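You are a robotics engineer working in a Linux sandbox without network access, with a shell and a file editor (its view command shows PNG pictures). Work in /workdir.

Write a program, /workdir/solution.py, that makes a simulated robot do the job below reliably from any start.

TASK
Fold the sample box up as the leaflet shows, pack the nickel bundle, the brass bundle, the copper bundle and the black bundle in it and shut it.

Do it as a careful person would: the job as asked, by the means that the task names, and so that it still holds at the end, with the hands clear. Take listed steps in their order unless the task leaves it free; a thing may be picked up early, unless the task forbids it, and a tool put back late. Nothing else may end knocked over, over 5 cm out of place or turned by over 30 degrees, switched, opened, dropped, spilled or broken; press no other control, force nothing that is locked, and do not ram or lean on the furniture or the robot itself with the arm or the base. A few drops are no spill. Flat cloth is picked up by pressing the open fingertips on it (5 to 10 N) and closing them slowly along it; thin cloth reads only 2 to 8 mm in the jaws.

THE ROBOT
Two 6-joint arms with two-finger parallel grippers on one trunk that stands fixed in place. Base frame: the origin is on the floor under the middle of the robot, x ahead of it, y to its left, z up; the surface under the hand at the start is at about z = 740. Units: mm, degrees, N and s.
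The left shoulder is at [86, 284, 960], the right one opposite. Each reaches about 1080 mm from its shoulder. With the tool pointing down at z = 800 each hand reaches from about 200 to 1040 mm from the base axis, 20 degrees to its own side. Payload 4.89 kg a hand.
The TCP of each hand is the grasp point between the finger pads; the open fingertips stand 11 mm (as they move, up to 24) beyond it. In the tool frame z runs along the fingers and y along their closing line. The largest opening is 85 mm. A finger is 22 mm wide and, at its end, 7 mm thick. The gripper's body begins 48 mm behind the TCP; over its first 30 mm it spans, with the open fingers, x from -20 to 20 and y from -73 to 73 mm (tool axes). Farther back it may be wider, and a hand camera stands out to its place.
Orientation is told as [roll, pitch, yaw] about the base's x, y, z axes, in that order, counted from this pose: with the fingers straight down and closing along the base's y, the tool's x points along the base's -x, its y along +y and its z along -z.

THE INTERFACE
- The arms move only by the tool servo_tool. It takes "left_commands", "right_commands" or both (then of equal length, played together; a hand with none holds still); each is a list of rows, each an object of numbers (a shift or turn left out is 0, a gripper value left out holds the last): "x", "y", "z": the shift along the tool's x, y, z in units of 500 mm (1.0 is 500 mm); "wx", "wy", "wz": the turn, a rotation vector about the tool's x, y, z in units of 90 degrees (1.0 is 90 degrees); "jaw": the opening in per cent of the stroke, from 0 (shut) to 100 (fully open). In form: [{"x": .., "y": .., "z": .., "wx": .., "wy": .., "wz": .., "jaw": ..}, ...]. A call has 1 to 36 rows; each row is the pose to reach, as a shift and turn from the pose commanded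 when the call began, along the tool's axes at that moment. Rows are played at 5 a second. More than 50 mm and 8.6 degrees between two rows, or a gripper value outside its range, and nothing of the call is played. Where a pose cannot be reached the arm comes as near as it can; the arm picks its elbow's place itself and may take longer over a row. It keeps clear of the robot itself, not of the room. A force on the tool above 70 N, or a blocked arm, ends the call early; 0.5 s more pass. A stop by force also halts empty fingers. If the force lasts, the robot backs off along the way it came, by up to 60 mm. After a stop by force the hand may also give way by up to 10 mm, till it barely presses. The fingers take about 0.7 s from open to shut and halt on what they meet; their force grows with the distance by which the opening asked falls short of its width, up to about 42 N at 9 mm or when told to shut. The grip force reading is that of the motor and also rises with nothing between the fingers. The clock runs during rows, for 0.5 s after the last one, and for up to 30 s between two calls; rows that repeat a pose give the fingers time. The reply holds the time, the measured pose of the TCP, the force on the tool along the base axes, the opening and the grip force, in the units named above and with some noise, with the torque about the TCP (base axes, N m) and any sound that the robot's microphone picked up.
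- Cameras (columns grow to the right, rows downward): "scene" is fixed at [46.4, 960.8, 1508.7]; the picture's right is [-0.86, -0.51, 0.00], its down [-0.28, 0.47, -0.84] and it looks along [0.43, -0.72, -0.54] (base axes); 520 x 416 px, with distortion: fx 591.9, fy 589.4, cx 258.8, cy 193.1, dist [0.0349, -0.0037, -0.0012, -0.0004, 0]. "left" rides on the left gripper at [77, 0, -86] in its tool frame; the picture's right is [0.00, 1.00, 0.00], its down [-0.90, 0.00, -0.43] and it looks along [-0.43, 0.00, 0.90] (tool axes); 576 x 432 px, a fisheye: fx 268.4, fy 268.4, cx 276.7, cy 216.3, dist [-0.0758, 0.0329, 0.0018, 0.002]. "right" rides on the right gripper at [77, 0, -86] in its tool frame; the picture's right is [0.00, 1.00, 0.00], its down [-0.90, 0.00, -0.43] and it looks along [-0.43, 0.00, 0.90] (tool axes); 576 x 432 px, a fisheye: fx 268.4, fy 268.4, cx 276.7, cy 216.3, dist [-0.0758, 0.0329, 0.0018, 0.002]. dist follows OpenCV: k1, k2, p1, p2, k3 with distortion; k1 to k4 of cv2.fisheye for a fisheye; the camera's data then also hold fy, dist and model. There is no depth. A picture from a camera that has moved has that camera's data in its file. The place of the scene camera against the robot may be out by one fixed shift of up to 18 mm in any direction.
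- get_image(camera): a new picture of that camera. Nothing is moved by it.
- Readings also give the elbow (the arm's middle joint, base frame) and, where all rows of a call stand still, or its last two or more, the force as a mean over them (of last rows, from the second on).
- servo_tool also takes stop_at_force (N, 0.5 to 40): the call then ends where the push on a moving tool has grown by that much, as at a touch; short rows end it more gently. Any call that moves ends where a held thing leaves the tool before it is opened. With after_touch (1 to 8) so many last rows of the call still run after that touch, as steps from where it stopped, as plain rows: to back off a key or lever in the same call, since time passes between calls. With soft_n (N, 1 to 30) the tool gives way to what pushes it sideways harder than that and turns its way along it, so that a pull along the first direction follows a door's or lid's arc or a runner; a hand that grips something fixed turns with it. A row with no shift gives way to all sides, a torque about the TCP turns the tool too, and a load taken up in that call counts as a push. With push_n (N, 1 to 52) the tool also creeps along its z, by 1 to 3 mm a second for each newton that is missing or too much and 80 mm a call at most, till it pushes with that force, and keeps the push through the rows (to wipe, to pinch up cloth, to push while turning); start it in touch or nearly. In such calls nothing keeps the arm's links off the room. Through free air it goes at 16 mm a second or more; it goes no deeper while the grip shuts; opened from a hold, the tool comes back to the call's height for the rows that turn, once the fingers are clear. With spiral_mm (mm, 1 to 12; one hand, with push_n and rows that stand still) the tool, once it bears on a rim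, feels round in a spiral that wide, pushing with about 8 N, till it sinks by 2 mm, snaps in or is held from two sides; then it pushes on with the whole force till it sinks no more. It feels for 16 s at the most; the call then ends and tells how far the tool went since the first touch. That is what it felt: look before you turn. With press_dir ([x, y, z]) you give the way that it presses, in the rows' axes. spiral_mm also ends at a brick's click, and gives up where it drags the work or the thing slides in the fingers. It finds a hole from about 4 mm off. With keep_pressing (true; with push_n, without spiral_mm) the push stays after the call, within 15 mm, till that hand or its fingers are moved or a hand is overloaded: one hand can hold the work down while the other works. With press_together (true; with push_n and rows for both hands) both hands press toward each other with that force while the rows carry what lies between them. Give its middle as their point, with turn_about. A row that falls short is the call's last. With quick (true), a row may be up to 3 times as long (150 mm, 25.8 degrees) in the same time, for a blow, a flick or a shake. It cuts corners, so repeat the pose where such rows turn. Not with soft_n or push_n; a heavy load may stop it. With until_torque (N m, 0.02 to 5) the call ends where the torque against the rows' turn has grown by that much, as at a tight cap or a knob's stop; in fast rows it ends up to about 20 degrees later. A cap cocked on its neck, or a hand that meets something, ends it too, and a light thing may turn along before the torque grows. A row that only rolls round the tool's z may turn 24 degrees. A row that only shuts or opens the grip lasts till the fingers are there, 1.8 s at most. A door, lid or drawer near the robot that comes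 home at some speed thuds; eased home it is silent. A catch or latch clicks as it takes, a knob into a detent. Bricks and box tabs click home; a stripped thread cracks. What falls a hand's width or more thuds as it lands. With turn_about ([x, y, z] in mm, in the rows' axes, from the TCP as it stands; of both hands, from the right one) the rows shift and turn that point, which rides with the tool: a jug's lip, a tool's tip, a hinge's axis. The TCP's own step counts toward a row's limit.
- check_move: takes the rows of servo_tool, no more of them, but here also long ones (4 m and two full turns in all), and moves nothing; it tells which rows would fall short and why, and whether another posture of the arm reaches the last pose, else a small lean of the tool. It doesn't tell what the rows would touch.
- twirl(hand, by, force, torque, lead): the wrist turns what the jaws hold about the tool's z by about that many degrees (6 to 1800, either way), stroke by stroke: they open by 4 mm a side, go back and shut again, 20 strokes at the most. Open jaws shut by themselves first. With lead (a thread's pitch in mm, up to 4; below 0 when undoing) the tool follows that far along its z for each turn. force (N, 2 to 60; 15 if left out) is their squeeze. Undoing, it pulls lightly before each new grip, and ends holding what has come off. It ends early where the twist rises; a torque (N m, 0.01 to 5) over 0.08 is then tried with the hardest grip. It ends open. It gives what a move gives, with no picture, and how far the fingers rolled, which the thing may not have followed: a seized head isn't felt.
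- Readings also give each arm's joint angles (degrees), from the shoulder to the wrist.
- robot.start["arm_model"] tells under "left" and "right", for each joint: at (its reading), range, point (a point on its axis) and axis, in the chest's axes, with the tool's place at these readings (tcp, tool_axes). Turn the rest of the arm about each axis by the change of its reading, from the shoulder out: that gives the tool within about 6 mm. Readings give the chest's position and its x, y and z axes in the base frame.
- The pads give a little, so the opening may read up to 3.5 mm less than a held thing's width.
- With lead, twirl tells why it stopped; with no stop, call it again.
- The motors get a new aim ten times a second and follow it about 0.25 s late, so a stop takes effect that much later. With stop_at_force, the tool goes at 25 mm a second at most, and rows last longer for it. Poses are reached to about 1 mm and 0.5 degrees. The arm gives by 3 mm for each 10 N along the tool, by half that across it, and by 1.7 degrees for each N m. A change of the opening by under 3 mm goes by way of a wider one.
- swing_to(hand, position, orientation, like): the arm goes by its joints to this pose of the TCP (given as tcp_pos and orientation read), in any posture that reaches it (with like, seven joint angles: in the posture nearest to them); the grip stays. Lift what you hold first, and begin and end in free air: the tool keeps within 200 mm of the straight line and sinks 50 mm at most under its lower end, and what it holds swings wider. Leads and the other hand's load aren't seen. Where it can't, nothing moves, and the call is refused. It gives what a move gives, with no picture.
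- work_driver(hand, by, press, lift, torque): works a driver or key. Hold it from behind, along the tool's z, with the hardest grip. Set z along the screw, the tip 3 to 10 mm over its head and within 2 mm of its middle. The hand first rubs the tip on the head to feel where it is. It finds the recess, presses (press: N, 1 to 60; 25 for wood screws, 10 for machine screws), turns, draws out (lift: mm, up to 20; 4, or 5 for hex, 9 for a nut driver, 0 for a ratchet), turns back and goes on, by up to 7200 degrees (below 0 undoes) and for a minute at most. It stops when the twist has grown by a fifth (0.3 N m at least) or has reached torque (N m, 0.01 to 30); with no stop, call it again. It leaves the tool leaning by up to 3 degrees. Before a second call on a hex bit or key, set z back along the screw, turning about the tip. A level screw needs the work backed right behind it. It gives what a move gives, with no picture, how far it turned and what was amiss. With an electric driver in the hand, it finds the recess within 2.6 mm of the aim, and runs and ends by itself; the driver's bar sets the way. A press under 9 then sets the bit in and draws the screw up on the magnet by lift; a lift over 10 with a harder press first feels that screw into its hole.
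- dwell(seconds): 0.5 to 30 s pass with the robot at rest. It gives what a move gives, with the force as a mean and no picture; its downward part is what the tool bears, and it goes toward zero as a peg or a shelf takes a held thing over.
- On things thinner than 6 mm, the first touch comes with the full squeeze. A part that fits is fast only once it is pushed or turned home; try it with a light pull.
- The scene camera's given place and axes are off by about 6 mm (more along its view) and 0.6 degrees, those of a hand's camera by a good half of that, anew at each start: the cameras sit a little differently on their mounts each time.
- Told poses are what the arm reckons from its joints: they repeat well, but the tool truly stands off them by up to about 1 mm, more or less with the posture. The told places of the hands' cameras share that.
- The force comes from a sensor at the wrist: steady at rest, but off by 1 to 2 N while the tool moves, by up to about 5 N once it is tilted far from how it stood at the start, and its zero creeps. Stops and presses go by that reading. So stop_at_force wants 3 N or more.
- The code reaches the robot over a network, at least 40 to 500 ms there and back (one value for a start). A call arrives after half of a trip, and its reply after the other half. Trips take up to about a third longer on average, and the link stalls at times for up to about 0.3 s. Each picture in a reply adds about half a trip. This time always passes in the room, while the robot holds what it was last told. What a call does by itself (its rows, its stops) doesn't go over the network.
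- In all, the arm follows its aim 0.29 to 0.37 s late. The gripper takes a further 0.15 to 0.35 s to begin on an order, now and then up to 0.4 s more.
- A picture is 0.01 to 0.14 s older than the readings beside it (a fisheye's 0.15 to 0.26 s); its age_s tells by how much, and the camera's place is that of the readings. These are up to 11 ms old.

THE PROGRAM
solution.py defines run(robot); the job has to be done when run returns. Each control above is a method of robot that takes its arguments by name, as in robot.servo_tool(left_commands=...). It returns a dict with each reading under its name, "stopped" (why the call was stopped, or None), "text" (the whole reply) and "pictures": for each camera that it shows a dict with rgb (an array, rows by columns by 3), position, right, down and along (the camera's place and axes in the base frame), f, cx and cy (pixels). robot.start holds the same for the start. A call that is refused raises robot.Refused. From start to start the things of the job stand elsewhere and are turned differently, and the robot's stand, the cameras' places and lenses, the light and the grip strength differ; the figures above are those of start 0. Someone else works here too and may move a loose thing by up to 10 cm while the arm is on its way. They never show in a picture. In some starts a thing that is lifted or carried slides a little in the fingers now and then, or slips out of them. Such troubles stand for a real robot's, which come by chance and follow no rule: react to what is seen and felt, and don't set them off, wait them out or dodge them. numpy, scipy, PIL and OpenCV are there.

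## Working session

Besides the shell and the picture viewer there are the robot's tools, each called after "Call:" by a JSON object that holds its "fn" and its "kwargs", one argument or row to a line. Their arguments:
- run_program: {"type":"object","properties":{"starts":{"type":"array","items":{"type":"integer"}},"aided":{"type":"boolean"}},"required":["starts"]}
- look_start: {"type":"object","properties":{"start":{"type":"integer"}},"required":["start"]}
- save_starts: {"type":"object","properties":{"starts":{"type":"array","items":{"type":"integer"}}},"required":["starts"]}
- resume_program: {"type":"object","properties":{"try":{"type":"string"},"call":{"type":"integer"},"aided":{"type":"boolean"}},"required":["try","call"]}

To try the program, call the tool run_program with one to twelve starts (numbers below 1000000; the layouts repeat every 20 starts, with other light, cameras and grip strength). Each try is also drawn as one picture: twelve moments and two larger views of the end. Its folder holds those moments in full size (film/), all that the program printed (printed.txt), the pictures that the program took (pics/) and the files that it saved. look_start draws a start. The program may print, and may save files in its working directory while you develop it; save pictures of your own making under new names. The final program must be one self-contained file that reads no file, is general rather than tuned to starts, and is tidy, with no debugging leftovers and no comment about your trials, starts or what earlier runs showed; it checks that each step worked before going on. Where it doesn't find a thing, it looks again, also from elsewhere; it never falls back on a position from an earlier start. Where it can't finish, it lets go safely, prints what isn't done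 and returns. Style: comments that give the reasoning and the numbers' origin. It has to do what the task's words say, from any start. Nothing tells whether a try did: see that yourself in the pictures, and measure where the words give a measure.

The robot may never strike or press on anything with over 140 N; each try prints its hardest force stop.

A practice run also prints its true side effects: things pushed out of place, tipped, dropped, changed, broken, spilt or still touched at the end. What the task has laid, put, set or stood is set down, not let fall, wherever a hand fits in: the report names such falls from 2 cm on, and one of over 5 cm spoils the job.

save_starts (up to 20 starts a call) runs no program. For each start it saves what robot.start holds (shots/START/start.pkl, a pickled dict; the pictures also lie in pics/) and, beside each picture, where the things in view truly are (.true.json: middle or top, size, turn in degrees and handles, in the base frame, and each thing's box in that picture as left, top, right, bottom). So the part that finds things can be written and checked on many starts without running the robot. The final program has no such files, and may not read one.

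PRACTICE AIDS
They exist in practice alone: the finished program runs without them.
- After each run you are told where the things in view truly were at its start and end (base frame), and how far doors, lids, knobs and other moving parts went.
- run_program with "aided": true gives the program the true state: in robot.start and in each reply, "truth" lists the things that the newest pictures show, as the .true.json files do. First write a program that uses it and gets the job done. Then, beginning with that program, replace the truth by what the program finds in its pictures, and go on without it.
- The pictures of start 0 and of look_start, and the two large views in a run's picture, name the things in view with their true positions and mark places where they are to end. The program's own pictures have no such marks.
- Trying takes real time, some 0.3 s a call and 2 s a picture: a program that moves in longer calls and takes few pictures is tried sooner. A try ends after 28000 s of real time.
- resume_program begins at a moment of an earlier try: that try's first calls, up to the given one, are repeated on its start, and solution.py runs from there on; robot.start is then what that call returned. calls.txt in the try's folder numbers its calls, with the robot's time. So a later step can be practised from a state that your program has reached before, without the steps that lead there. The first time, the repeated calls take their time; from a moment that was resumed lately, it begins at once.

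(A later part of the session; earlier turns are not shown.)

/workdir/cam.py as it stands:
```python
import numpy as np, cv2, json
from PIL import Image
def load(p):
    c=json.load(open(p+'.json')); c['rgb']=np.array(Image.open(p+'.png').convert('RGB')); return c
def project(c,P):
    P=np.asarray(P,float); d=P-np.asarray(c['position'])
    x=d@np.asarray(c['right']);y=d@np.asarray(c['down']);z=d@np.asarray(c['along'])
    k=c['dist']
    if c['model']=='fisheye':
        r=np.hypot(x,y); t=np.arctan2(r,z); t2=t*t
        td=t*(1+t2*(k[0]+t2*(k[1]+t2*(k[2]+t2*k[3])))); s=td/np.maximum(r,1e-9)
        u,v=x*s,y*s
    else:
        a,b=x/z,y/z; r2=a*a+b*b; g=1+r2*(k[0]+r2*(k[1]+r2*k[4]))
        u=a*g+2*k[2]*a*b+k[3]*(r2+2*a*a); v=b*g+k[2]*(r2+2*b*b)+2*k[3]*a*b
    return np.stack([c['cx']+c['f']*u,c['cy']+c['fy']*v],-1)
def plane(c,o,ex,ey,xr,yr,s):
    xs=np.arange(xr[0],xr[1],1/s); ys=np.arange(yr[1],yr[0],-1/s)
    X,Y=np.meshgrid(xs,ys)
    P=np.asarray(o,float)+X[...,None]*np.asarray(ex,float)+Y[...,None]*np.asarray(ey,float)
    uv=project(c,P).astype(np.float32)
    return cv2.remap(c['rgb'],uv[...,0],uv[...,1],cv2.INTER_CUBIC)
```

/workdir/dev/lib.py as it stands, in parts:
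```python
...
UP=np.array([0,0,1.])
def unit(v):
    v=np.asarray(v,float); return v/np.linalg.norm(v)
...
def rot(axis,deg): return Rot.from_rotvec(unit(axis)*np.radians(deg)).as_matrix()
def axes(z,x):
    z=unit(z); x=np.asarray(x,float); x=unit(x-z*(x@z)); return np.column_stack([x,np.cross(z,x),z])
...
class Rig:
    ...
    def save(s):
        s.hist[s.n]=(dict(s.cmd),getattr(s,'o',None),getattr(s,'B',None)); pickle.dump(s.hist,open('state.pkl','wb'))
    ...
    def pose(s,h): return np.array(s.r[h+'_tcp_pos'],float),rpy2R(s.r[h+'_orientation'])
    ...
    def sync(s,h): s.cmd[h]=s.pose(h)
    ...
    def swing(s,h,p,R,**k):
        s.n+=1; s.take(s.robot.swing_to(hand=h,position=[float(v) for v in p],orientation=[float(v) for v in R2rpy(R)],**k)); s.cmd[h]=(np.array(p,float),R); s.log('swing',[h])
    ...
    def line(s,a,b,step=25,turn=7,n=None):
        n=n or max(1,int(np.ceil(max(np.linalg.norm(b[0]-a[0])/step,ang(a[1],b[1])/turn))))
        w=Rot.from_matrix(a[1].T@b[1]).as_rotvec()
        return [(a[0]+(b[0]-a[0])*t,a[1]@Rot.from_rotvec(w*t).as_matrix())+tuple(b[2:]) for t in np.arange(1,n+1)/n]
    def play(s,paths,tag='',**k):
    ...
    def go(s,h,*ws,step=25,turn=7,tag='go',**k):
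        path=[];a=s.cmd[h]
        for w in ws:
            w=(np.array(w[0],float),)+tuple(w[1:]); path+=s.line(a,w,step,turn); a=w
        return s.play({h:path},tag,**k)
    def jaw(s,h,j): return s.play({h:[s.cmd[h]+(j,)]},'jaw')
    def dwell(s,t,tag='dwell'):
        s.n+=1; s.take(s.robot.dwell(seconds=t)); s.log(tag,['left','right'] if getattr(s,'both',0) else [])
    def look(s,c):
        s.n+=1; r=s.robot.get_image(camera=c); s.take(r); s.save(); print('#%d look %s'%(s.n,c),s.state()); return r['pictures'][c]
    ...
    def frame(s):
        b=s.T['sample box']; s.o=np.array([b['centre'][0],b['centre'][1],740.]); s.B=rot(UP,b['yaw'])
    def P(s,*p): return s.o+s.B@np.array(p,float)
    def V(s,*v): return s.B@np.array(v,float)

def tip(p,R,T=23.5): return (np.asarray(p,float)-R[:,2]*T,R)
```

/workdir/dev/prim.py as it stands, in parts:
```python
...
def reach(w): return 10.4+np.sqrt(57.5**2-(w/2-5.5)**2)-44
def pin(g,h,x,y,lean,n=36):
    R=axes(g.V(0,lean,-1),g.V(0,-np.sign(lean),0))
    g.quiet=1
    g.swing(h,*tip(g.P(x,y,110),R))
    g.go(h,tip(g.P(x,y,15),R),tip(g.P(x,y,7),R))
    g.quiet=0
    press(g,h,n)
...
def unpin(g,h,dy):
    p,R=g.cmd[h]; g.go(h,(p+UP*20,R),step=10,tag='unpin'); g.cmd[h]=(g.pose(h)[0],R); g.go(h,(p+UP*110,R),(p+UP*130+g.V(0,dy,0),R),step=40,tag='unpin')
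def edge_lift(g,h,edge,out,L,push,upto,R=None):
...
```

Call:
{"fn": "resume_program", "kwargs": {
  "try": "runs/017_start14",
  "call": 99,
  "aided": true
}}

```text
start 14: the program ran to its end; ended at 272 s after 31 calls; force stops 0; side effects: none; picture: runs/020_start14/film.png
truly, at the start (base frame, mm): sample box middle [409.0, 65.0, 741.0], turned -180.0 degrees; nickel bundle middle [597.0, 134.0, 749.0], turned 169.0 degrees; sample box inside top [409.0, 64.0, 743.0], turned -180.0 degrees; brass bundle middle [594.0, -41.0, 749.0], turned 129.0 degrees; copper bundle middle [669.0, -220.0, 749.0], turned 159.0 degrees; black bundle middle [597.0, -122.0, 749.0], turned 66.0 degrees; sample box left front ear middle [507.0, 158.0, 741.0], turned to -0.0 degrees (shut 90.0, open 0.0); box leaflet middle [825.0, -53.0, 873.0], turned -85.0 degrees; green tray middle [710.0, -510.0, 755.0], turned -90.0 degrees; sample box inner wall middle [409.0, 205.0, 741.0], turned to 0.0 degrees (shut 90.0, open 0.0); sample box left lid wing middle [497.0, -114.0, 741.0], turned to 0.0 degrees (shut 90.0, open 0.0); sample box left side middle [507.0, 65.0, 741.0], turned to 0.0 degrees (shut 90.0, open 0.0); sample box wall top middle [409.0, 181.0, 741.0], turned to -0.0 degrees (shut 90.0, open 0.0); sample box front wall middle [409.0, 156.0, 741.0], turned to -0.0 degrees (shut 90.0, open 0.0); sample box lid flap middle [409.0, -192.0, 741.0], turned to 0.0 degrees (shut 90.0, open 0.0); sample box left back ear middle [507.0, -25.0, 741.0], turned to 0.0 degrees (shut 90.0, open 0.0)
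truly, at the end (base frame, mm): sample box middle [415.0, 61.0, 742.0], turned -178.0 degrees; nickel bundle middle [597.0, 134.0, 749.0], turned 169.0 degrees; sample box inside top [415.0, 59.0, 743.0], turned -178.0 degrees; brass bundle middle [594.0, -41.0, 749.0], turned 129.0 degrees; copper bundle middle [669.0, -220.0, 749.0], turned 159.0 degrees; black bundle middle [597.0, -122.0, 749.0], turned 66.0 degrees; sample box wall top middle [412.0, 127.0, 785.0], turned to 79.5 degrees (shut 90.0, open 0.0); sample box inner wall middle [412.0, 123.0, 765.0], turned to 99.3 degrees (shut 90.0, open 0.0); sample box front wall middle [412.0, 130.0, 763.0], turned to 89.4 degrees (shut 90.0, open 0.0); sample box right side middle [338.0, 58.0, 763.0], turned to 88.7 degrees (shut 90.0, open 0.0); sample box left back ear middle [470.0, -3.0, 763.0], turned to 89.0 degrees (shut 90.0, open 0.0); sample box left side middle [492.0, 64.0, 763.0], turned to 88.7 degrees (shut 90.0, open 0.0); sample box back wall middle [418.0, -30.0, 742.0], turned to -0.0 degrees (shut 90.0, open 0.0); sample box right back ear middle [365.0, -8.0, 763.0], turned to 87.5 degrees (shut 90.0, open 0.0); sample box left lid wing middle [510.0, -114.0, 742.0], turned to -0.0 degrees (shut 90.0, open 0.0); sample box lid middle [421.0, -115.0, 742.0], turned to 0.0 degrees (shut 90.0, open 0.0)
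truly, parts that move: sample box left front ear turns from 90 (shut) to 0 (open) degrees: -0 at the start, -0 to 90.2 on the way, 90 at the end; sample box inner wall turns from 90 (shut) to 0 (open) degrees: 0 at the start, 0 to 124 on the way, 99.3 at the end; sample box left lid wing turns from 90 (shut) to 0 (open) degrees: 0 at the start, 0 to 0 on the way, -0 at the end; sample box left side turns from 90 (shut) to 0 (open) degrees: 0 at the start, 0 to 88.7 on the way, 88.7 at the end; sample box wall top turns from 90 (shut) to 0 (open) degrees: -0 at the start, -0 to 81.1 on the way, 79.5 at the end; sample box front wall turns from 90 (shut) to 0 (open) degrees: -0 at the start, -0 to 90.7 on the way, 89.4 at the end; sample box lid flap turns from 90 (shut) to 0 (open) degrees: 0 at the start, 0 to 0 on the way, 0 at the end; sample box left back ear turns from 90 (shut) to 0 (open) degrees: 0 at the start, 0 to 89 on the way, 89 at the end
```

```bash
cd /workdir; ./L; ./M
```

```text
/workdir/runs/020_start14/
#100 226s/6 jaw | L e(0.6,-0.4,-0.3) F(0.1,-0.0,0.1) j65 | LS=79 RS=79 LFE=88 RFE=89 LBE=89 RBE=88 FW=48 WT=8 IW=85 BW=1 box=412,63,741,y-178,t0  
#101 229s/9 swing | L e(-0.1,0.3,0.1) F(-0.7,-1.4,0.5) j65 |   
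#102 231s/11 go | L e(-0.1,-0.2,0.2) F(-0.7,-1.1,1.1) j65 |   
#103 233s/15 b | L e(-0.5,-0.9,0.8) F(0.6,-5.5,1.3) j66 | FW=86  
#104 234s/17 roll5 | L e(-0.5,-0.6,0.7) F(-0.5,-3.0,2.3) j44 | RS=78 LFE=89 IW=87  
#105 236s/20 roll20 | L e(0.1,0.0,1.8) F(0.4,-2.8,6.0) j40 | RS=80 FW=87 WT=5 IW=100 box=412,64,741,y-178,t0  
#106 238s/22 roll35 | L e(0.2,-0.4,2.8) F(1.8,-2.6,9.9) j31 | LS=81 RS=81 LFE=90 RFE=90 FW=90 WT=11 IW=109 box=413,64,741,y-178,t0  
#107 240s/25 roll50 | L e(0.2,0.5,4.4) F(0.7,-1.5,14.1) j28 | LS=82 RS=82 WT=18 IW=111  
#108 241s/27 roll65 | L e(-0.0,0.9,5.3) F(0.4,-4.6,0.8) j25 | LS=84 RS=84 FW=89 WT=22 IW=114 STOP in row 1 (left hand): the held thing left the tool; the comman 
#109 242s/29 roll65 | L e(-0.1,1.0,4.8) F(4.7,-3.1,15.7) j23 | FW=90 WT=23 IW=118  
#110 244s/32 roll78 | L e(-0.0,0.7,3.7) F(3.8,-2.5,11.1) j18 | LS=86 RS=86 WT=33 IW=124  
#111 246s/35 roll90 | L e(-0.2,1.3,3.5) F(1.5,-1.7,11.3) j14 | LS=87 RS=87 WT=44 IW=123  
#112 248s/37 jaw | L e(-0.3,-0.5,1.7) F(2.9,-4.9,6.5) j10 | FW=91 WT=54 IW=124  
#113 249s/39 unpin | L e(-1.2,0.6,1.3) F(1.1,-1.7,5.9) j9 | R e(-0.4,-0.1,-13.9) F(-1.3,1.5,-0.2) j0 | WT=57 IW=122 BW=0 box=413,62,742,y-178,t1  
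#114 250s/42 unpin | L e(-1.3,0.8,1.3) F(1.0,-1.7,6.1) j9 | R e(0.0,0.3,0.0) F(-1.3,1.5,0.2) j0 | WT=58 IW=121  
#115 253s/47 swing | R e(0.4,-0.4,-0.6) F(-0.3,1.5,0.5) j0 | LS=88 RS=88  
#116 look left 
#117 look right 
#118 look scene LID=-1
#119 256s/55 go | L e(-1.4,0.9,1.2) F(1.3,-0.7,6.1) j9 | R e(0.0,-0.1,-0.0) F(-0.6,0.6,0.7) j0 | box=413,61,742,y-178,t1  
#120 258s/59 go | L e(-1.4,1.0,1.3) F(0.1,0.3,0.2) j9 | R e(0.3,0.2,8.5) F(-0.5,1.7,3.0) j0 |  STOP in row 6 (right hand): the force on the tool changed by as muc 
#121 259s/61 d4 | L e(-1.5,0.9,1.3) F(0.1,-0.1,-0.3) j9 | R e(-0.0,-0.5,3.1) F(2.0,2.1,10.9) j0 | WT=59  
#122 260s/63 d8 | L e(-1.6,0.9,1.2) F(-0.8,-0.4,-0.1) j9 | R e(-0.1,-0.8,6.6) F(3.7,2.8,17.0) j0 | IW=120 box=413,61,743,y-178,t1  
#123 262s/66 d12 | L e(-1.7,0.9,1.2) F(-2.0,-0.4,0.0) j9 | R e(-0.5,-0.9,10.1) F(6.0,2.4,27.0) j0 | box=414,62,743,y-178,t1  
#124 263s/70 jaw | L e(-1.1,0.9,1.3) F(2.5,-0.5,-0.4) j9 | R e(-1.0,-0.8,9.3) F(5.4,3.0,24.6) j0 | FW=90 WT=71 IW=109 LID=0 box=414,62,742,y-178,t1  
#125 264s/73 d16 | L e(-1.4,0.9,1.2) F(1.4,-0.4,0.0) j10 | R e(-1.2,-0.9,12.8) F(5.0,3.3,33.1) j0 | WT=76 IW=105 box=415,62,743,y-178,t1  
#126 266s/76 jaw | L e(-1.0,1.1,1.5) F(0.2,0.4,-0.4) j25 | R e(-1.2,-0.8,12.5) F(4.6,2.7,31.4) j0 | LS=89 RS=89 WT=81 IW=99 BW=-1  heard: click, click
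#127 269s/81 up | L e(-1.4,0.9,1.2) F(0.4,0.5,-0.1) j25 | R e(-0.5,-0.1,-0.8) F(0.0,0.8,0.3) j0 | FW=89 WT=80 BW=0 box=415,61,742,y-178,t0  
#128 271s/83 up | L e(-1.2,0.6,1.1) F(-0.2,-0.1,-0.4) j25 | R e(-0.3,-0.6,-1.0) F(-0.5,1.0,0.7) j0 |   
#129 look left 
#130 look right 
132_right.png
151_left.png
152_right.png
153_scene.png
165_left.png
166_right.png
```

```bash
cd /workdir/dev; cat >> prim.py <<'EOF'
def fold(g,h,H,out,L,end,shift,lean=0,hold=5,push=15):
    dm=edge_lift(g,h,H+out*L,out,L,push,55)
    R0_=g.cmd[h][1]
    R=axes(-UP-lean*unit(shift+1e-9),out)
    W=lambda s,z,R=R,k=1:tip(H+shift*k+out*(s+11+dm)+UP*z,R)
    d=L-12
    path=g.line(g.cmd[h],W(L+9,L*0.8,R0_,0),10)+g.line(W(L+9,L*0.8,R0_,0),W(L+5,5),10)
    path+=[W(L*np.cos(t)+1.5,max(4,L*np.sin(t)-11)) for t in np.radians(np.arange(15,91,7.5))]
    g.play({h:path},'push')
    g.play({h:[W(d*np.cos(t)+1.5*np.sin(t),1.5+d*np.sin(t)-1.5*np.cos(t)) for t in np.radians(np.linspace(97,end,10))]},'over')
    g.dwell(hold)
    g.play({h:[W(d*np.cos(t)+4*np.sin(t),1.5+d*np.sin(t)-4*np.cos(t)) for t in np.radians(np.linspace(end,80,6))]+g.line(W(10,d),W(15,110),20)},'rel')
EOF
cat > e10.py <<'EOF'
def run(robot):
    g=Rig(robot); g.frame()
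    g.jaw('left',0)
    p,R=g.cmd['right']; g.go('right',(g.P(0,300,160),R),step=45)
    g.sync('left')
    pin(g,'left',0,165,0.5)
    g.frame()
    fold(g,'right',g.P(72,175,0),g.V(1,0,0),35.5,178,g.V(0,25,0),0.25)
    g.frame()
    fold(g,'right',g.P(-72,175,0),g.V(-1,0,0),35.5,178,g.V(0,25,0),0.25)
    g.frame()
    fold(g,'right',g.P(0,240,0),g.V(0,1,0),36,178,g.V(0,0,0),0,hold=8)
    g.look('left'); g.look('right'); g.look('scene')
EOF
./mk -r 020 130 prim.py e10.py
```

```text
(no output)
```

Call:
{"fn": "resume_program", "kwargs": {
  "try": "runs/020_start14",
  "call": 130,
  "aided": true
}}

```text
start 14: the program ran to its end; ended at 389 s after 48 calls; force stops 1, the hardest at 70 N; side effects: sample box lid is still touched; picture: runs/021_start14/film.png
truly, at the start (base frame, mm): sample box middle [409.0, 65.0, 741.0], turned -180.0 degrees; nickel bundle middle [597.0, 134.0, 749.0], turned 169.0 degrees; sample box inside top [409.0, 64.0, 743.0], turned -180.0 degrees; brass bundle middle [594.0, -41.0, 749.0], turned 129.0 degrees; copper bundle middle [669.0, -220.0, 749.0], turned 159.0 degrees; black bundle middle [597.0, -122.0, 749.0], turned 66.0 degrees; sample box left front ear middle [507.0, 158.0, 741.0], turned to -0.0 degrees (shut 90.0, open 0.0); box leaflet middle [825.0, -53.0, 873.0], turned -85.0 degrees; green tray middle [710.0, -510.0, 755.0], turned -90.0 degrees; sample box inner wall middle [409.0, 205.0, 741.0], turned to 0.0 degrees (shut 90.0, open 0.0); sample box left lid wing middle [497.0, -114.0, 741.0], turned to 0.0 degrees (shut 90.0, open 0.0); sample box left side middle [507.0, 65.0, 741.0], turned to 0.0 degrees (shut 90.0, open 0.0); sample box wall top middle [409.0, 181.0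, 741.0], turned to -0.0 degrees (shut 90.0, open 0.0); sample box front wall middle [409.0, 156.0, 741.0], turned to -0.0 degrees (shut 90.0, open 0.0); sample box lid flap middle [409.0, -192.0, 741.0], turned to 0.0 degrees (shut 90.0, open 0.0); sample box left back ear middle [507.0, -25.0, 741.0], turned to 0.0 degrees (shut 90.0, open 0.0)
truly, at the end (base frame, mm): sample box middle [416.0, 90.0, 742.0], turned -177.0 degrees; nickel bundle middle [597.0, 134.0, 749.0], turned 169.0 degrees; brass bundle middle [594.0, -41.0, 749.0], turned 129.0 degrees; copper bundle middle [669.0, -220.0, 749.0], turned 159.0 degrees; black bundle middle [596.0, -123.0, 749.0], turned 67.0 degrees; sample box lid middle [425.0, -86.0, 741.0], turned to 0.0 degrees (shut 90.0, open 0.0); sample box right lid wing middle [357.0, -92.0, 757.0], turned to 101.5 degrees (shut 90.0, open 0.0); sample box lid flap middle [430.0, -167.0, 742.0], turned to 0.2 degrees (shut 90.0, open 0.0); sample box left lid wing middle [514.0, -83.0, 742.0], turned to 0.1 degrees (shut 90.0, open 0.0); sample box back wall middle [421.0, 0.0, 742.0], turned to -0.0 degrees (shut 90.0, open 0.0); sample box right back ear middle [367.0, 21.0, 764.0], turned to 87.3 degrees (shut 90.0, open 0.0); sample box right side middle [339.0, 86.0, 763.0], turned to 88.5 degrees (shut 90.0, open 0.0); sample box left side middle [492.0, 95.0, 763.0], turned to 88.5 degrees (shut 90.0, open 0.0); box leaflet middle [825.0, -53.0, 873.0], turned -85.0 degrees; yellow cloth middle [432.0, -592.0, 756.0], its own corners [[448.0, -432.0, 741.0], [426.0, -516.0, 741.0], [335.0, -706.0, 741.0], [510.0, -598.0, 741.0]], 36% lying open
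truly, parts that move: sample box left front ear turns from 90 (shut) to 0 (open) degrees: -0 at the start, -0 to 90.2 on the way, 89.5 at the end; sample box inner wall turns from 90 (shut) to 0 (open) degrees: 0 at the start, 0 to 124 on the way, 99.7 at the end; sample box left lid wing turns from 90 (shut) to 0 (open) degrees: 0 at the start, 0 to 0.3 on the way, 0.1 at the end; sample box left side turns from 90 (shut) to 0 (open) degrees: 0 at the start, 0 to 88.7 on the way, 88.5 at the end; sample box wall top turns from 90 (shut) to 0 (open) degrees: -0 at the start, -0 to 81.1 on the way, 79.5 at the end; sample box front wall turns from 90 (shut) to 0 (open) degrees: -0 at the start, -0 to 90.7 on the way, 89.4 at the end; sample box lid flap turns from 90 (shut) to 0 (open) degrees: 0 at the start, 0 to 0.2 on the way, 0.2 at the end; sample box left back ear turns from 90 (shut) to 0 (open) degrees: 0 at the start, 0 to 89 on the way, 88.9 at the end
```

```bash
cd /workdir; ./L; ./M
```

```text
/workdir/runs/021_start14/
#131 273s/72 jaw | L e(-1.2,0.8,1.0) F(0.3,-0.1,-0.3) j0 | LS=89 RS=89 LFE=90 RFE=90 LBE=89 RBE=88 FW=89 WT=80 IW=99 box=415,61,742,y-178,t0  
#132 275s/74 go | R e(-19.4,-106.0,-11.4) F(-0.7,0.8,0.5) j0 |   
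#135 281s/81 press | L e(-0.3,0.0,0.5) F(6.6,-4.2,36.8) j0 | box=415,61,741,y-178,t0  
edge z 0.3 f 14.4 at -3.3 cmd -8.1 3
#143 298s/107 lift | R e(3.9,1.2,2.1) F(14.7,3.5,9.9) j0 | RW=52 box=418,61,742,y-178,t0  
#144 303s/113 push | R e(0.8,0.4,-0.1) F(3.4,-0.1,2.0) j0 | RBE=87 RW=87  
#145 306s/117 over | R e(0.1,0.6,2.5) F(3.7,0.1,6.5) j0 | RW=172  
#146 311s/123 dwell | box=418,61,742,y-177,t0  
#147 314s/128 rel | R e(-0.2,0.3,-0.3) F(-0.2,0.6,0.3) j0 | IW=100 RW=102  
edge z 17.7 f 0.7 at -30.4 cmd -30.1 4
#157 334s/156 lift | R e(0.4,-0.1,0.1) F(-0.3,0.0,-0.3) j0 | box=417,61,742,y-177,t0  
#158 339s/162 push | R e(0.3,0.2,0.0) F(-1.1,0.9,0.3) j0 | box=418,61,742,y-177,t0  
#159 342s/165 over | R e(0.3,0.4,0.4) F(-0.3,0.9,0.7) j0 |   
#160 348s/172 dwell |   
#161 351s/176 rel | R e(0.2,0.7,-0.1) F(-0.1,0.5,-0.5) j0 |   
edge z 0.3 f 1.3 at -29.8 cmd -29.9 4
#171 369s/206 lift | R e(-0.1,0.2,-0.6) F(0.5,0.5,-0.1) j0 | LS=88 RS=88 box=416,89,742,y-177,t0  
#172 374s/212 push | R e(0.4,-0.2,-0.3) F(0.5,0.3,-0.1) j0 |   
#173 376s/216 over | R e(-3.3,1.8,13.5) F(2.3,18.1,32.9) j0 | box=415,90,742,y-177,t0  
#174 385s/226 dwell |   
#175 388s/230 rel | R e(0.3,0.3,0.0) F(0.3,0.8,-0.5) j0 | box=416,90,742,y-177,t0  
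#176 look left 
#177 look right 
#178 look scene 
167_right.png
220_left.png
221_right.png
222_scene.png
```

```bash
cd /workdir; cat runs/021_start14/calls.txt | sed -n '148,156p'; cat > lay.py <<'EOF'
import json,glob,numpy as np,cv2,pickle
from PIL import Image
from cam import *
half=[(0,-160),(26,-160),(26,-163),(58,-163),(58,-160),(71,-160),(73,-119),(77.5,-112),(77.5,-69),(79.5,-69),(79.5,-120),(108,-120),(118,-100),(120,-66),(120,66),(118,97),(108,117),(79.5,117),(79.5,69),(77,69),(77,112),(72,112),(72,120),(95,130),(107.5,157),(107.5,222),(72,234),(72,240),(67,240),(55,276),(0,276)]
OUT=np.array(half+[(-x,y) for x,y in half[::-1]])
def things(i):
    T={}
    for f in glob.glob('shots/%d/pics/*.true.json'%i):
        for t in json.load(open(f))['things']: T[t['name']]=t
    return T
def R2(a): a=np.radians(a); return np.array([[np.cos(a),-np.sin(a)],[np.sin(a),np.cos(a)]])
if __name__=='__main__':
  W=Image.new('RGB',(4*450,5*330))
  for i in range(20):
    T=things(i); acc=None
    ims=[]
    for c in('scene','left','right'):
        C=load('shots/%d/pics/000_%s'%(i,c)); ims.append(plane(C,(0,0,740),(0,-1,0),(1,0,0),(-450,450),(120,780),0.5))
    im=ims[0].copy()
    px=lambda P:np.c_[(-P[:,1]+450)*.5,(780-P[:,0])*.5].round().astype(np.int32)
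    b=T['sample box']; cv2.polylines(im,[px(OUT@R2(b['yaw']).T+b['centre'][:2])],True,(255,0,0),1)
    for n in('nickel','brass','copper','black'):
        t=T[n+' bundle']; cv2.polylines(im,[px(np.array([(-8.5,-43),(8.5,-43),(8.5,43),(-8.5,43)])@R2(t['yaw']).T+t['centre'][:2])],True,(0,255,0),1)
    cv2.putText(im,str(i),(5,25),0,0.9,(255,255,0),2)
    W.paste(Image.fromarray(im),(i%4*450,i//4*330))
  W.save('pics/t.png')
EOF
python3 lay.py
```

```text
148 318.9 s swing_to
149 320.9 s servo_tool
150 322.2 s servo_tool
151 323.9 s servo_tool
152 325.3 s servo_tool
153 326.8 s servo_tool
154 328.3 s servo_tool
155 329.7 s servo_tool
156 331.2 s servo_tool
```

View /workdir/pics/t.png

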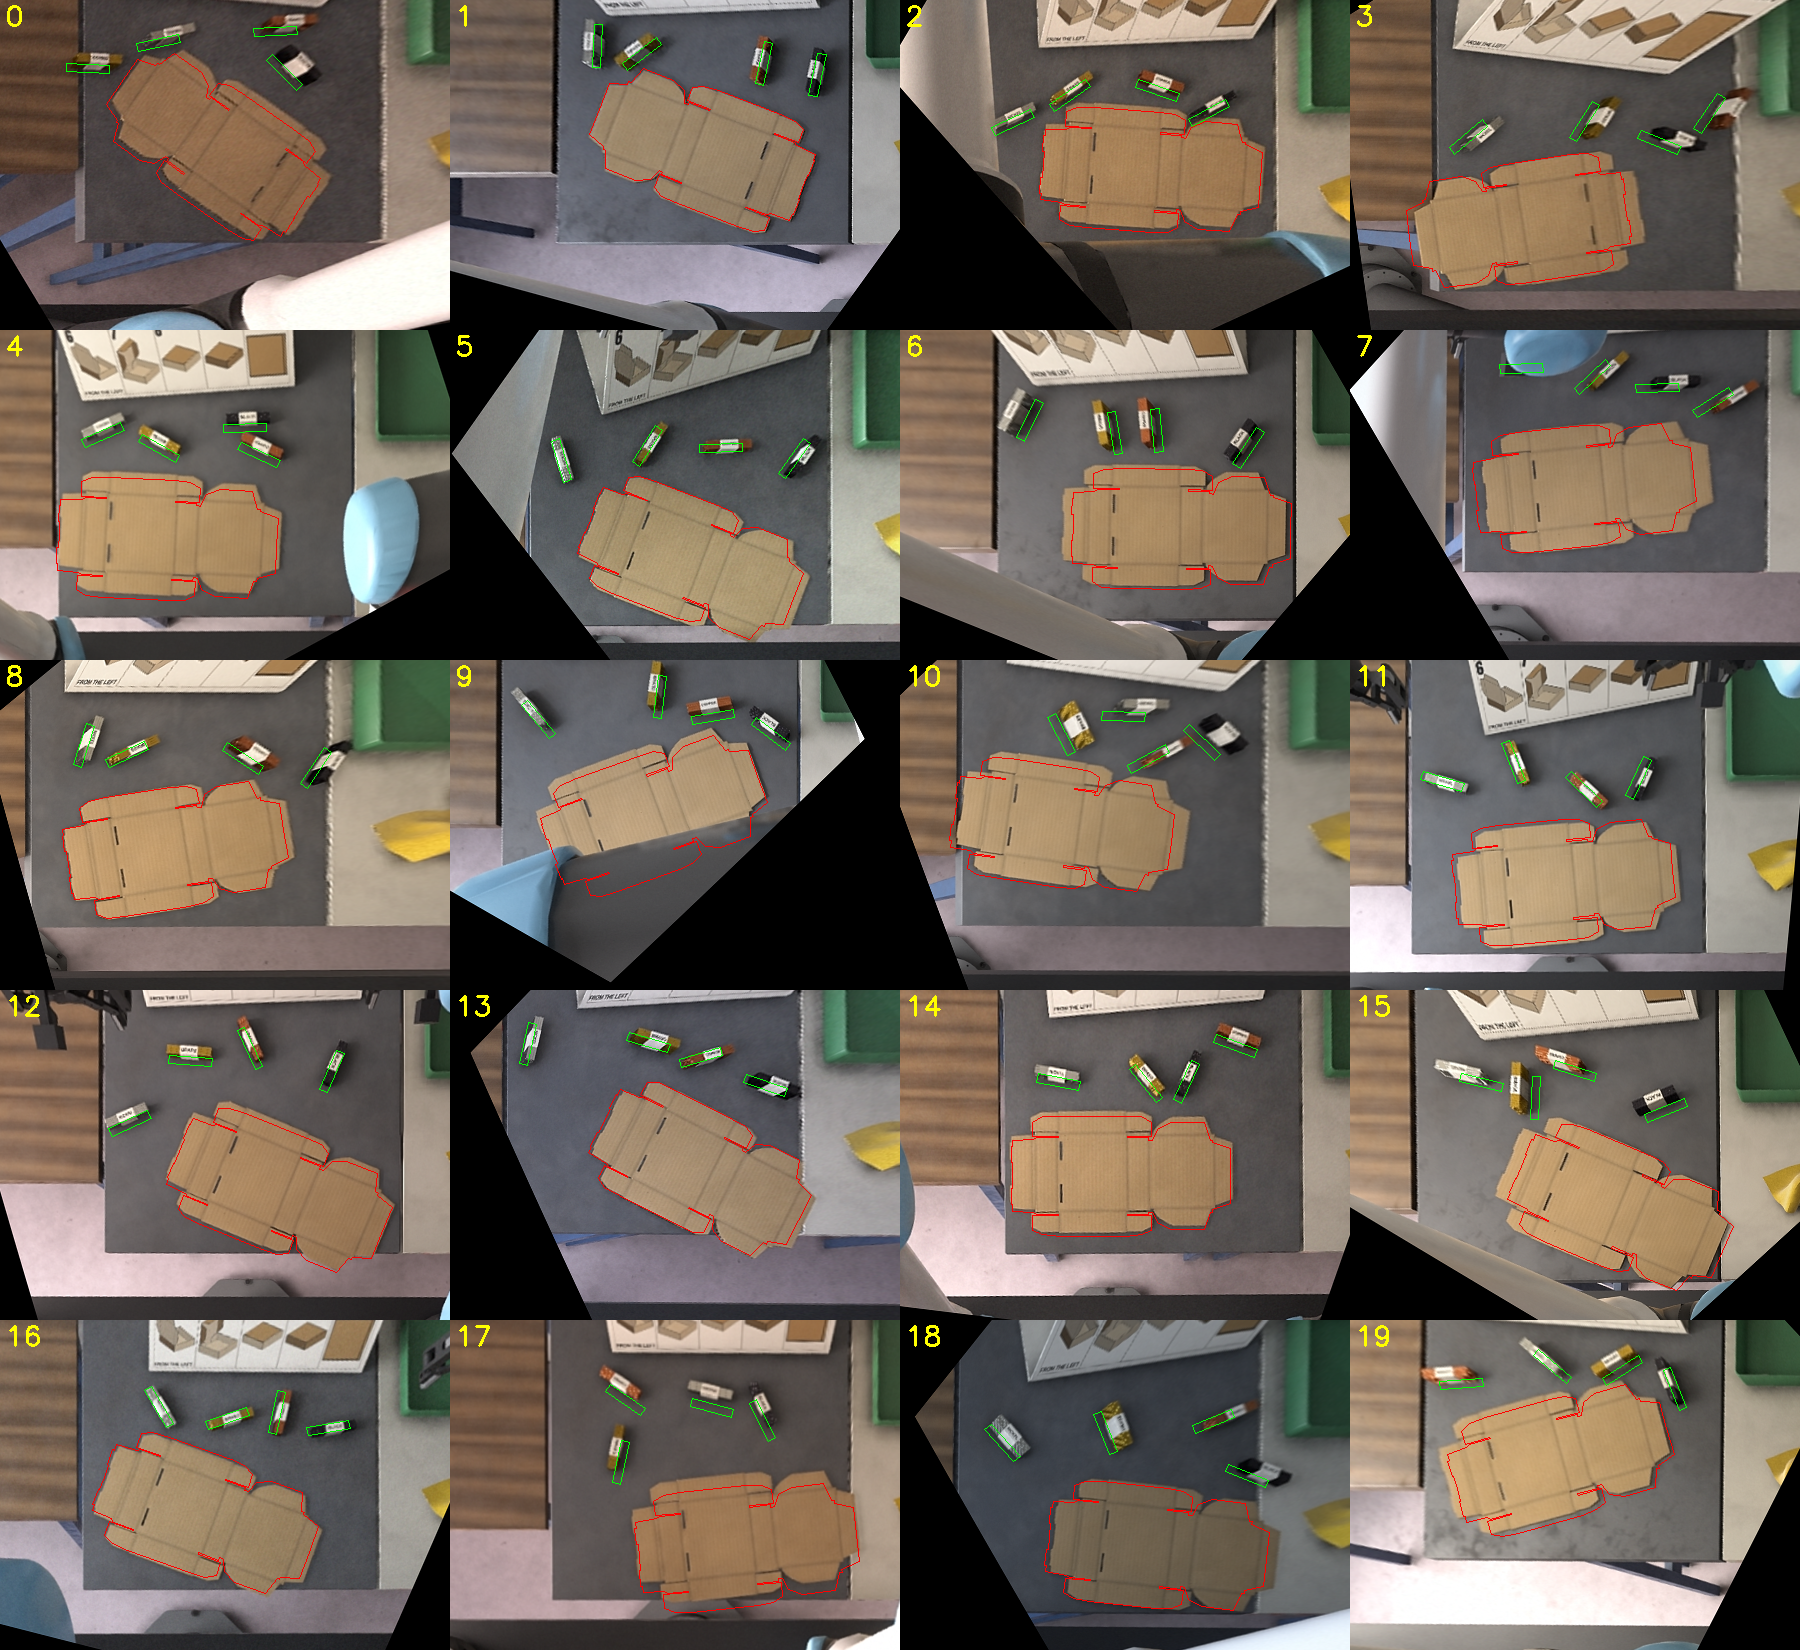

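```bash
cd /workdir/dev; cat > e11.py <<'EOF'
def drag(g,h,at,d,turn=0,n=10):
    R=axes(-UP,g.V(1,0,0)); T=reach(60)
    g.jaw(h,60/.85)
    g.swing(h,*tip(at+UP*100,R,T))
    g.go(h,tip(at+UP*15,R,T),tip(at+UP*6,R,T))
    g.play({h:[g.cmd[h]]*4},'press',push_n=n)
    g.sync(h); p=g.cmd[h][0]
    g.go(h,(p+d,rot(UP,turn)@R),step=6,turn=3,push_n=n,tag='drag')
    g.cmd[h]=(g.pose(h)[0],g.cmd[h][1])
    p,R=g.cmd[h]; g.go(h,(p+UP*100,R),tag='up')
    g.sync(h)
    g.jaw(h,0)
def run(robot):
    g=Rig(robot); g.frame()
    g.go('right',(g.P(0,300,200),g.cmd['right'][1]),step=45)
    unpin(g,'left',0)
    drag(g,'left',g.P(0,165,0),np.array([-25,0,0.]))
    g.frame()
    pin(g,'left',0,165,0.5)
    g.frame()
    fold(g,'right',g.P(-72,175,0),g.V(-1,0,0),35.5,178,g.V(0,25,0),0.25)
    g.frame()
    fold(g,'right',g.P(0,240,0),g.V(0,1,0),36,178,g.V(0,0,0),0,hold=8)
    g.look('left'); g.look('right'); g.look('scene')
EOF
./mk -r 021 147 prim.py e11.py
```

```text
(no output)
```

Call:
{"fn": "resume_program", "kwargs": {
  "try": "runs/021_start14",
  "call": 147,
  "aided": true
}}

```text
start 14: the program ran to its end; ended at 403 s after 36 calls; force stops 0; side effects: sample box lid is still touched; picture: runs/022_start14/film.png
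truly, at the start (base frame, mm): sample box middle [409.0, 65.0, 741.0], turned -180.0 degrees; nickel bundle middle [597.0, 134.0, 749.0], turned 169.0 degrees; sample box inside top [409.0, 64.0, 743.0], turned -180.0 degrees; brass bundle middle [594.0, -41.0, 749.0], turned 129.0 degrees; copper bundle middle [669.0, -220.0, 749.0], turned 159.0 degrees; black bundle middle [597.0, -122.0, 749.0], turned 66.0 degrees; sample box left front ear middle [507.0, 158.0, 741.0], turned to -0.0 degrees (shut 90.0, open 0.0); box leaflet middle [825.0, -53.0, 873.0], turned -85.0 degrees; green tray middle [710.0, -510.0, 755.0], turned -90.0 degrees; sample box inner wall middle [409.0, 205.0, 741.0], turned to 0.0 degrees (shut 90.0, open 0.0); sample box left lid wing middle [497.0, -114.0, 741.0], turned to 0.0 degrees (shut 90.0, open 0.0); sample box left side middle [507.0, 65.0, 741.0], turned to 0.0 degrees (shut 90.0, open 0.0); sample box wall top middle [409.0, 181.0, 741.0], turned to -0.0 degrees (shut 90.0, open 0.0); sample box front wall middle [409.0, 156.0, 741.0], turned to -0.0 degrees (shut 90.0, open 0.0); sample box lid flap middle [409.0, -192.0, 741.0], turned to 0.0 degrees (shut 90.0, open 0.0); sample box left back ear middle [507.0, -25.0, 741.0], turned to 0.0 degrees (shut 90.0, open 0.0)
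truly, at the end (base frame, mm): sample box middle [399.0, 60.0, 742.0], turned -179.0 degrees; nickel bundle middle [597.0, 134.0, 749.0], turned 169.0 degrees; brass bundle middle [594.0, -41.0, 749.0], turned 129.0 degrees; copper bundle middle [669.0, -220.0, 749.0], turned 159.0 degrees; black bundle middle [597.0, -122.0, 749.0], turned 66.0 degrees; sample box lid middle [402.0, -116.0, 741.0], turned to 0.2 degrees (shut 90.0, open 0.0); sample box back wall middle [401.0, -30.0, 741.0], turned to -0.2 degrees (shut 90.0, open 0.0); sample box left lid wing middle [471.0, -117.0, 757.0], turned to 101.5 degrees (shut 90.0, open 0.0); sample box right lid wing middle [334.0, -120.0, 757.0], turned to 101.5 degrees (shut 90.0, open 0.0); sample box lid flap middle [404.0, -176.0, 758.0], turned to 102.9 degrees (shut 90.0, open 0.0); sample box right back ear middle [347.0, -8.0, 764.0], turned to 87.4 degrees (shut 90.0, open 0.0); sample box left back ear middle [453.0, -5.0, 764.0], turned to 88.9 degrees (shut 90.0, open 0.0); sample box left side middle [476.0, 62.0, 763.0], turned to 88.5 degrees (shut 90.0, open 0.0); sample box right side middle [322.0, 59.0, 763.0], turned to 88.5 degrees (shut 90.0, open 0.0); yellow cloth middle [432.0, -592.0, 756.0], its own corners [[448.0, -432.0, 741.0], [426.0, -516.0, 741.0], [335.0, -706.0, 741.0], [510.0, -598.0, 741.0]], 36% lying open; box leaflet middle [825.0, -53.0, 873.0], turned -85.0 degrees
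truly, parts that move: sample box left front ear turns from 90 (shut) to 0 (open) degrees: -0 at the start, -0 to -0 on the way, -0 at the end; sample box inner wall turns from 90 (shut) to 0 (open) degrees: 0 at the start, 0 to 99.7 on the way, 99.7 at the end; sample box left lid wing turns from 90 (shut) to 0 (open) degrees: 0 at the start, 0 to 172 on the way, 101.5 at the end; sample box left side turns from 90 (shut) to 0 (open) degrees: 0 at the start, 0 to 88.7 on the way, 88.5 at the end; sample box wall top turns from 90 (shut) to 0 (open) degrees: -0 at the start, -0 to 79.5 on the way, 79.4 at the end; sample box front wall turns from 90 (shut) to 0 (open) degrees: -0 at the start, -0 to 89.4 on the way, 89.4 at the end; sample box lid flap turns from 90 (shut) to 0 (open) degrees: 0 at the start, 0 to 172 on the way, 102.9 at the end; sample box left back ear turns from 90 (shut) to 0 (open) degrees: 0 at the start, 0 to 89 on the way, 88.9 at the end
```

```bash
cd /workdir; ./L; ./M
```

```text
/workdir/runs/022_start14/
#148 316s/75 go | R e(0.0,0.9,0.0) F(-0.3,0.7,0.3) j0 | LS=89 RS=89 LBE=89 RBE=87 IW=100 RW=102 box=417,61,742,y-177,t0  
#149 317s/76 unpin | L e(0.4,-0.1,-15.0) F(-0.2,-1.1,-0.5) j0 | box=416,61,742,y-178,t0  
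#150 319s/78 unpin | L e(-0.2,-0.3,0.9) F(-0.1,-0.8,0.0) j0 | WT=79  
#151 321s/80 jaw | L e(-0.3,-0.3,0.7) F(0.0,-1.2,0.1) j60 |   
#152 324s/82 swing | L e(-0.9,0.2,-0.4) F(0.5,-0.4,-0.1) j60 |   
#153 326s/84 go | L e(0.0,0.1,-0.2) F(0.5,0.1,0.4) j60 |   
#154 327s/86 press | L e(-0.3,0.6,-3.0) F(2.9,-0.5,10.3) j61 |   
#155 329s/89 drag | L e(-2.2,0.1,-0.2) F(-3.4,-0.3,9.6) j61 | box=398,60,742,y-179,t0  
#156 331s/92 up | L e(2.7,-0.7,-4.1) F(0.1,0.7,-0.4) j60 | box=398,61,742,y-179,t0  
#157 333s/93 jaw | L e(0.0,0.0,-0.2) F(0.6,0.4,-0.4) j0 |   
#160 340s/101 press | L e(-0.9,0.0,0.3) F(6.7,-5.9,37.2) j0 | box=398,60,742,y-179,t0  
edge z 0.1 f 14.2 at -0.5 cmd -6.1 1
#166 354s/120 lift | R e(-4.6,-0.2,4.2) F(-10.7,0.9,6.8) j0 | LW=54  
#167 358s/126 push | R e(-1.4,-0.5,1.2) F(-4.2,0.2,1.7) j0 | LW=90  
#168 361s/130 over | R e(-1.3,-0.2,2.4) F(-2.7,1.8,7.2) j0 | LW=172  
#169 367s/136 dwell |   
#170 370s/140 rel | R e(-0.2,-0.1,0.4) F(-0.5,0.7,0.1) j0 | LW=102  
edge z 0.2 f 18.0 at -1.8 cmd -6.7 1
#176 382s/159 lift | R e(-1.3,1.7,1.4) F(0.5,6.3,2.9) j0 | LS=88 RS=88 FLAP=61  
#177 387s/165 push | R e(-0.6,1.2,0.2) F(1.4,4.6,0.4) j0 | FLAP=90  
#178 390s/169 over | R e(-0.8,0.6,2.2) F(1.1,3.8,8.5) j0 | FLAP=172  
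#179 398s/180 dwell | box=399,60,742,y-179,t0  
#180 402s/187 rel | R e(-0.5,0.3,0.1) F(-0.1,0.1,-0.5) j0 | FLAP=103  
#181 look left 
#182 look right 
#183 look scene 
227_left.png
228_right.png
229_scene.png
```

View /workdir/pics/t.png

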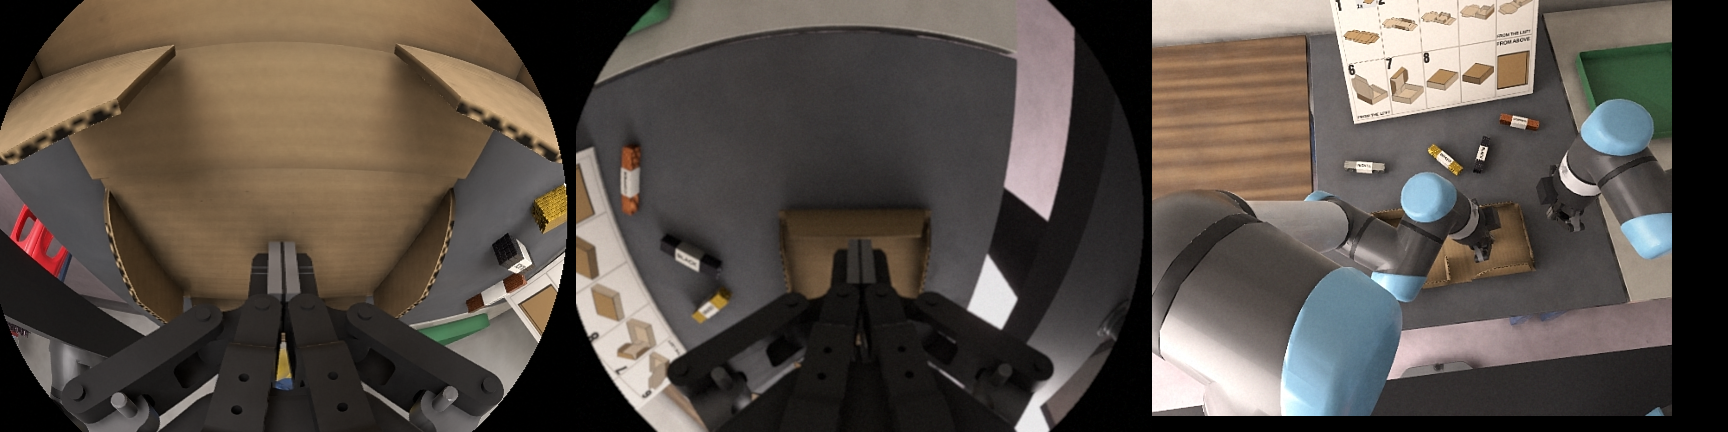

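```bash
cd /workdir/dev; cat >> prim.py <<'EOF'
def lidpose(g,th,la,d,gam,gap=0,X=0):
    e=lambda a:np.array([np.cos(np.radians(a)),np.sin(np.radians(a))])
    C=np.array([69,1.5])+43*e(th)+d*e(th+la)+(1.5+gap)*e(th+la-90)+11*e(-gam)
    return tip(g.P(X,*C),axes(g.V(0,*-e(90-gam)),g.V(0,*e(-gam))))
EOF
cat > e12.py <<'EOF'
def run(robot):
    g=Rig(robot); g.frame()
    unpin(g,'left',-60)
    pin(g,'left',0,-10,0.5)
    g.frame(); h='right'
    edge_lift(g,h,g.P(0,241.5,0),g.V(0,1,0),129.5,9,40)
    p,R=g.cmd[h]; g.go(h,(p+g.V(0,50,0),R),step=12,tag='rel')
    g.go(h,lidpose(g,0,8,150,35))
    for th,la,d in ((0,9,120),(5,18,120),(20,20,118),(35,20,112),(50,20,105),(70,22,100),(90,28,100)):
        g.go(h,lidpose(g,th,la,d,35),step=8,tag='%d,%d'%(th,la))
    g.dwell(6)
    g.go(h,lidpose(g,70,15,100,35),lidpose(g,40,10,100,35),step=15,tag='rel')
    g.look('scene'); g.look('left')
    unpin(g,'left',-60)
    R=axes(g.V(0,0.5,-1),g.V(0,-1,0))
    g.go('left',tip(g.P(0,-95,80),R),tip(g.P(0,-95,25),R),tip(g.P(0,-81,25),R),step=15)
    g.go(h,lidpose(g,70,15,100,35),lidpose(g,88,30,100,35),lidpose(g,88,50,100,15),step=10,tag='50')
    for la in (60,68,74,80,86,91,94):
        g.go(h,lidpose(g,89,la,100,0),step=4,tag='%d'%la)
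        if la in(68,80): g.look('left')
    g.dwell(8)
    p,R=g.cmd[h]; g.go(h,(p+UP*80,R),step=10,tag='up')
    g.dwell(3)
    g.look('scene'); g.look('left'); g.look('right')
EOF
./mk -r 022 183 prim.py e12.py
```

```text
(no output)
```

Call:
{"fn": "resume_program", "kwargs": {
  "try": "runs/022_start14",
  "call": 183,
  "aided": true
}}

```text
start 14: the program ran to its end; ended at 490 s after 44 calls; force stops 0; side effects: sample box front is still touched; picture: runs/023_start14/film.png
truly, at the start (base frame, mm): sample box middle [409.0, 65.0, 741.0], turned -180.0 degrees; nickel bundle middle [597.0, 134.0, 749.0], turned 169.0 degrees; sample box inside top [409.0, 64.0, 743.0], turned -180.0 degrees; brass bundle middle [594.0, -41.0, 749.0], turned 129.0 degrees; copper bundle middle [669.0, -220.0, 749.0], turned 159.0 degrees; black bundle middle [597.0, -122.0, 749.0], turned 66.0 degrees; sample box left front ear middle [507.0, 158.0, 741.0], turned to -0.0 degrees (shut 90.0, open 0.0); box leaflet middle [825.0, -53.0, 873.0], turned -85.0 degrees; green tray middle [710.0, -510.0, 755.0], turned -90.0 degrees; sample box inner wall middle [409.0, 205.0, 741.0], turned to 0.0 degrees (shut 90.0, open 0.0); sample box left lid wing middle [497.0, -114.0, 741.0], turned to 0.0 degrees (shut 90.0, open 0.0); sample box left side middle [507.0, 65.0, 741.0], turned to 0.0 degrees (shut 90.0, open 0.0); sample box wall top middle [409.0, 181.0, 741.0], turned to -0.0 degrees (shut 90.0, open 0.0); sample box front wall middle [409.0, 156.0, 741.0], turned to -0.0 degrees (shut 90.0, open 0.0); sample box lid flap middle [409.0, -192.0, 741.0], turned to 0.0 degrees (shut 90.0, open 0.0); sample box left back ear middle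 [507.0, -25.0, 741.0], turned to 0.0 degrees (shut 90.0, open 0.0)
truly, at the end (base frame, mm): sample box middle [400.0, 40.0, 742.0], turned -179.0 degrees; nickel bundle middle [597.0, 134.0, 749.0], turned 169.0 degrees; sample box inside top [400.0, 38.0, 744.0], turned -179.0 degrees; brass bundle middle [594.0, -41.0, 749.0], turned 129.0 degrees; copper bundle middle [669.0, -220.0, 749.0], turned 159.0 degrees; black bundle middle [597.0, -122.0, 749.0], turned 66.0 degrees; sample box wall top middle [398.0, 133.0, 781.0], turned to 38.6 degrees (shut 90.0, open 0.0); sample box inner wall middle [399.0, 112.0, 790.0], turned to 71.7 degrees (shut 90.0, open 0.0); sample box front wall middle [398.0, 121.0, 760.0], turned to 54.8 degrees (shut 90.0, open 0.0); sample box right front ear middle [345.0, 106.0, 768.0], turned to 84.7 degrees (shut 90.0, open 0.0); sample box left front ear middle [452.0, 109.0, 768.0], turned to 84.6 degrees (shut 90.0, open 0.0); sample box lid flap middle [402.0, -27.0, 876.0], turned to 102.6 degrees (shut 90.0, open 0.0); sample box right side middle [320.0, 38.0, 763.0], turned to 80.1 degrees (shut 90.0, open 0.0); sample box left side middle [480.0, 41.0, 763.0], turned to 80.1 degrees (shut 90.0, open 0.0); sample box lid middle [402.0, -56.0, 821.0], turned to 79.8 degrees (shut 90.0, open 0.0); sample box right lid wing middle [333.0, -41.0, 820.0], turned to 101.5 degrees (shut 90.0, open 0.0)
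truly, parts that move: sample box left front ear turns from 90 (shut) to 0 (open) degrees: -0 at the start, -0 to 84.6 on the way, 84.6 at the end; sample box inner wall turns from 90 (shut) to 0 (open) degrees: 0 at the start, 0 to 106.6 on the way, 71.7 at the end; sample box left lid wing turns from 90 (shut) to 0 (open) degrees: 0 at the start, 0 to 172 on the way, 101.5 at the end; sample box left side turns from 90 (shut) to 0 (open) degrees: 0 at the start, 0 to 88.6 on the way, 80.1 at the end; sample box wall top turns from 90 (shut) to 0 (open) degrees: -0 at the start, -0 to 79.4 on the way, 38.6 at the end; sample box front wall turns from 90 (shut) to 0 (open) degrees: -0 at the start, -0 to 89.6 on the way, 54.8 at the end; sample box lid flap turns from 90 (shut) to 0 (open) degrees: 0 at the start, 0 to 172 on the way, 102.6 at the end; sample box left back ear turns from 90 (shut) to 0 (open) degrees: 0 at the start, 0 to 155 on the way, 155 at the end
```

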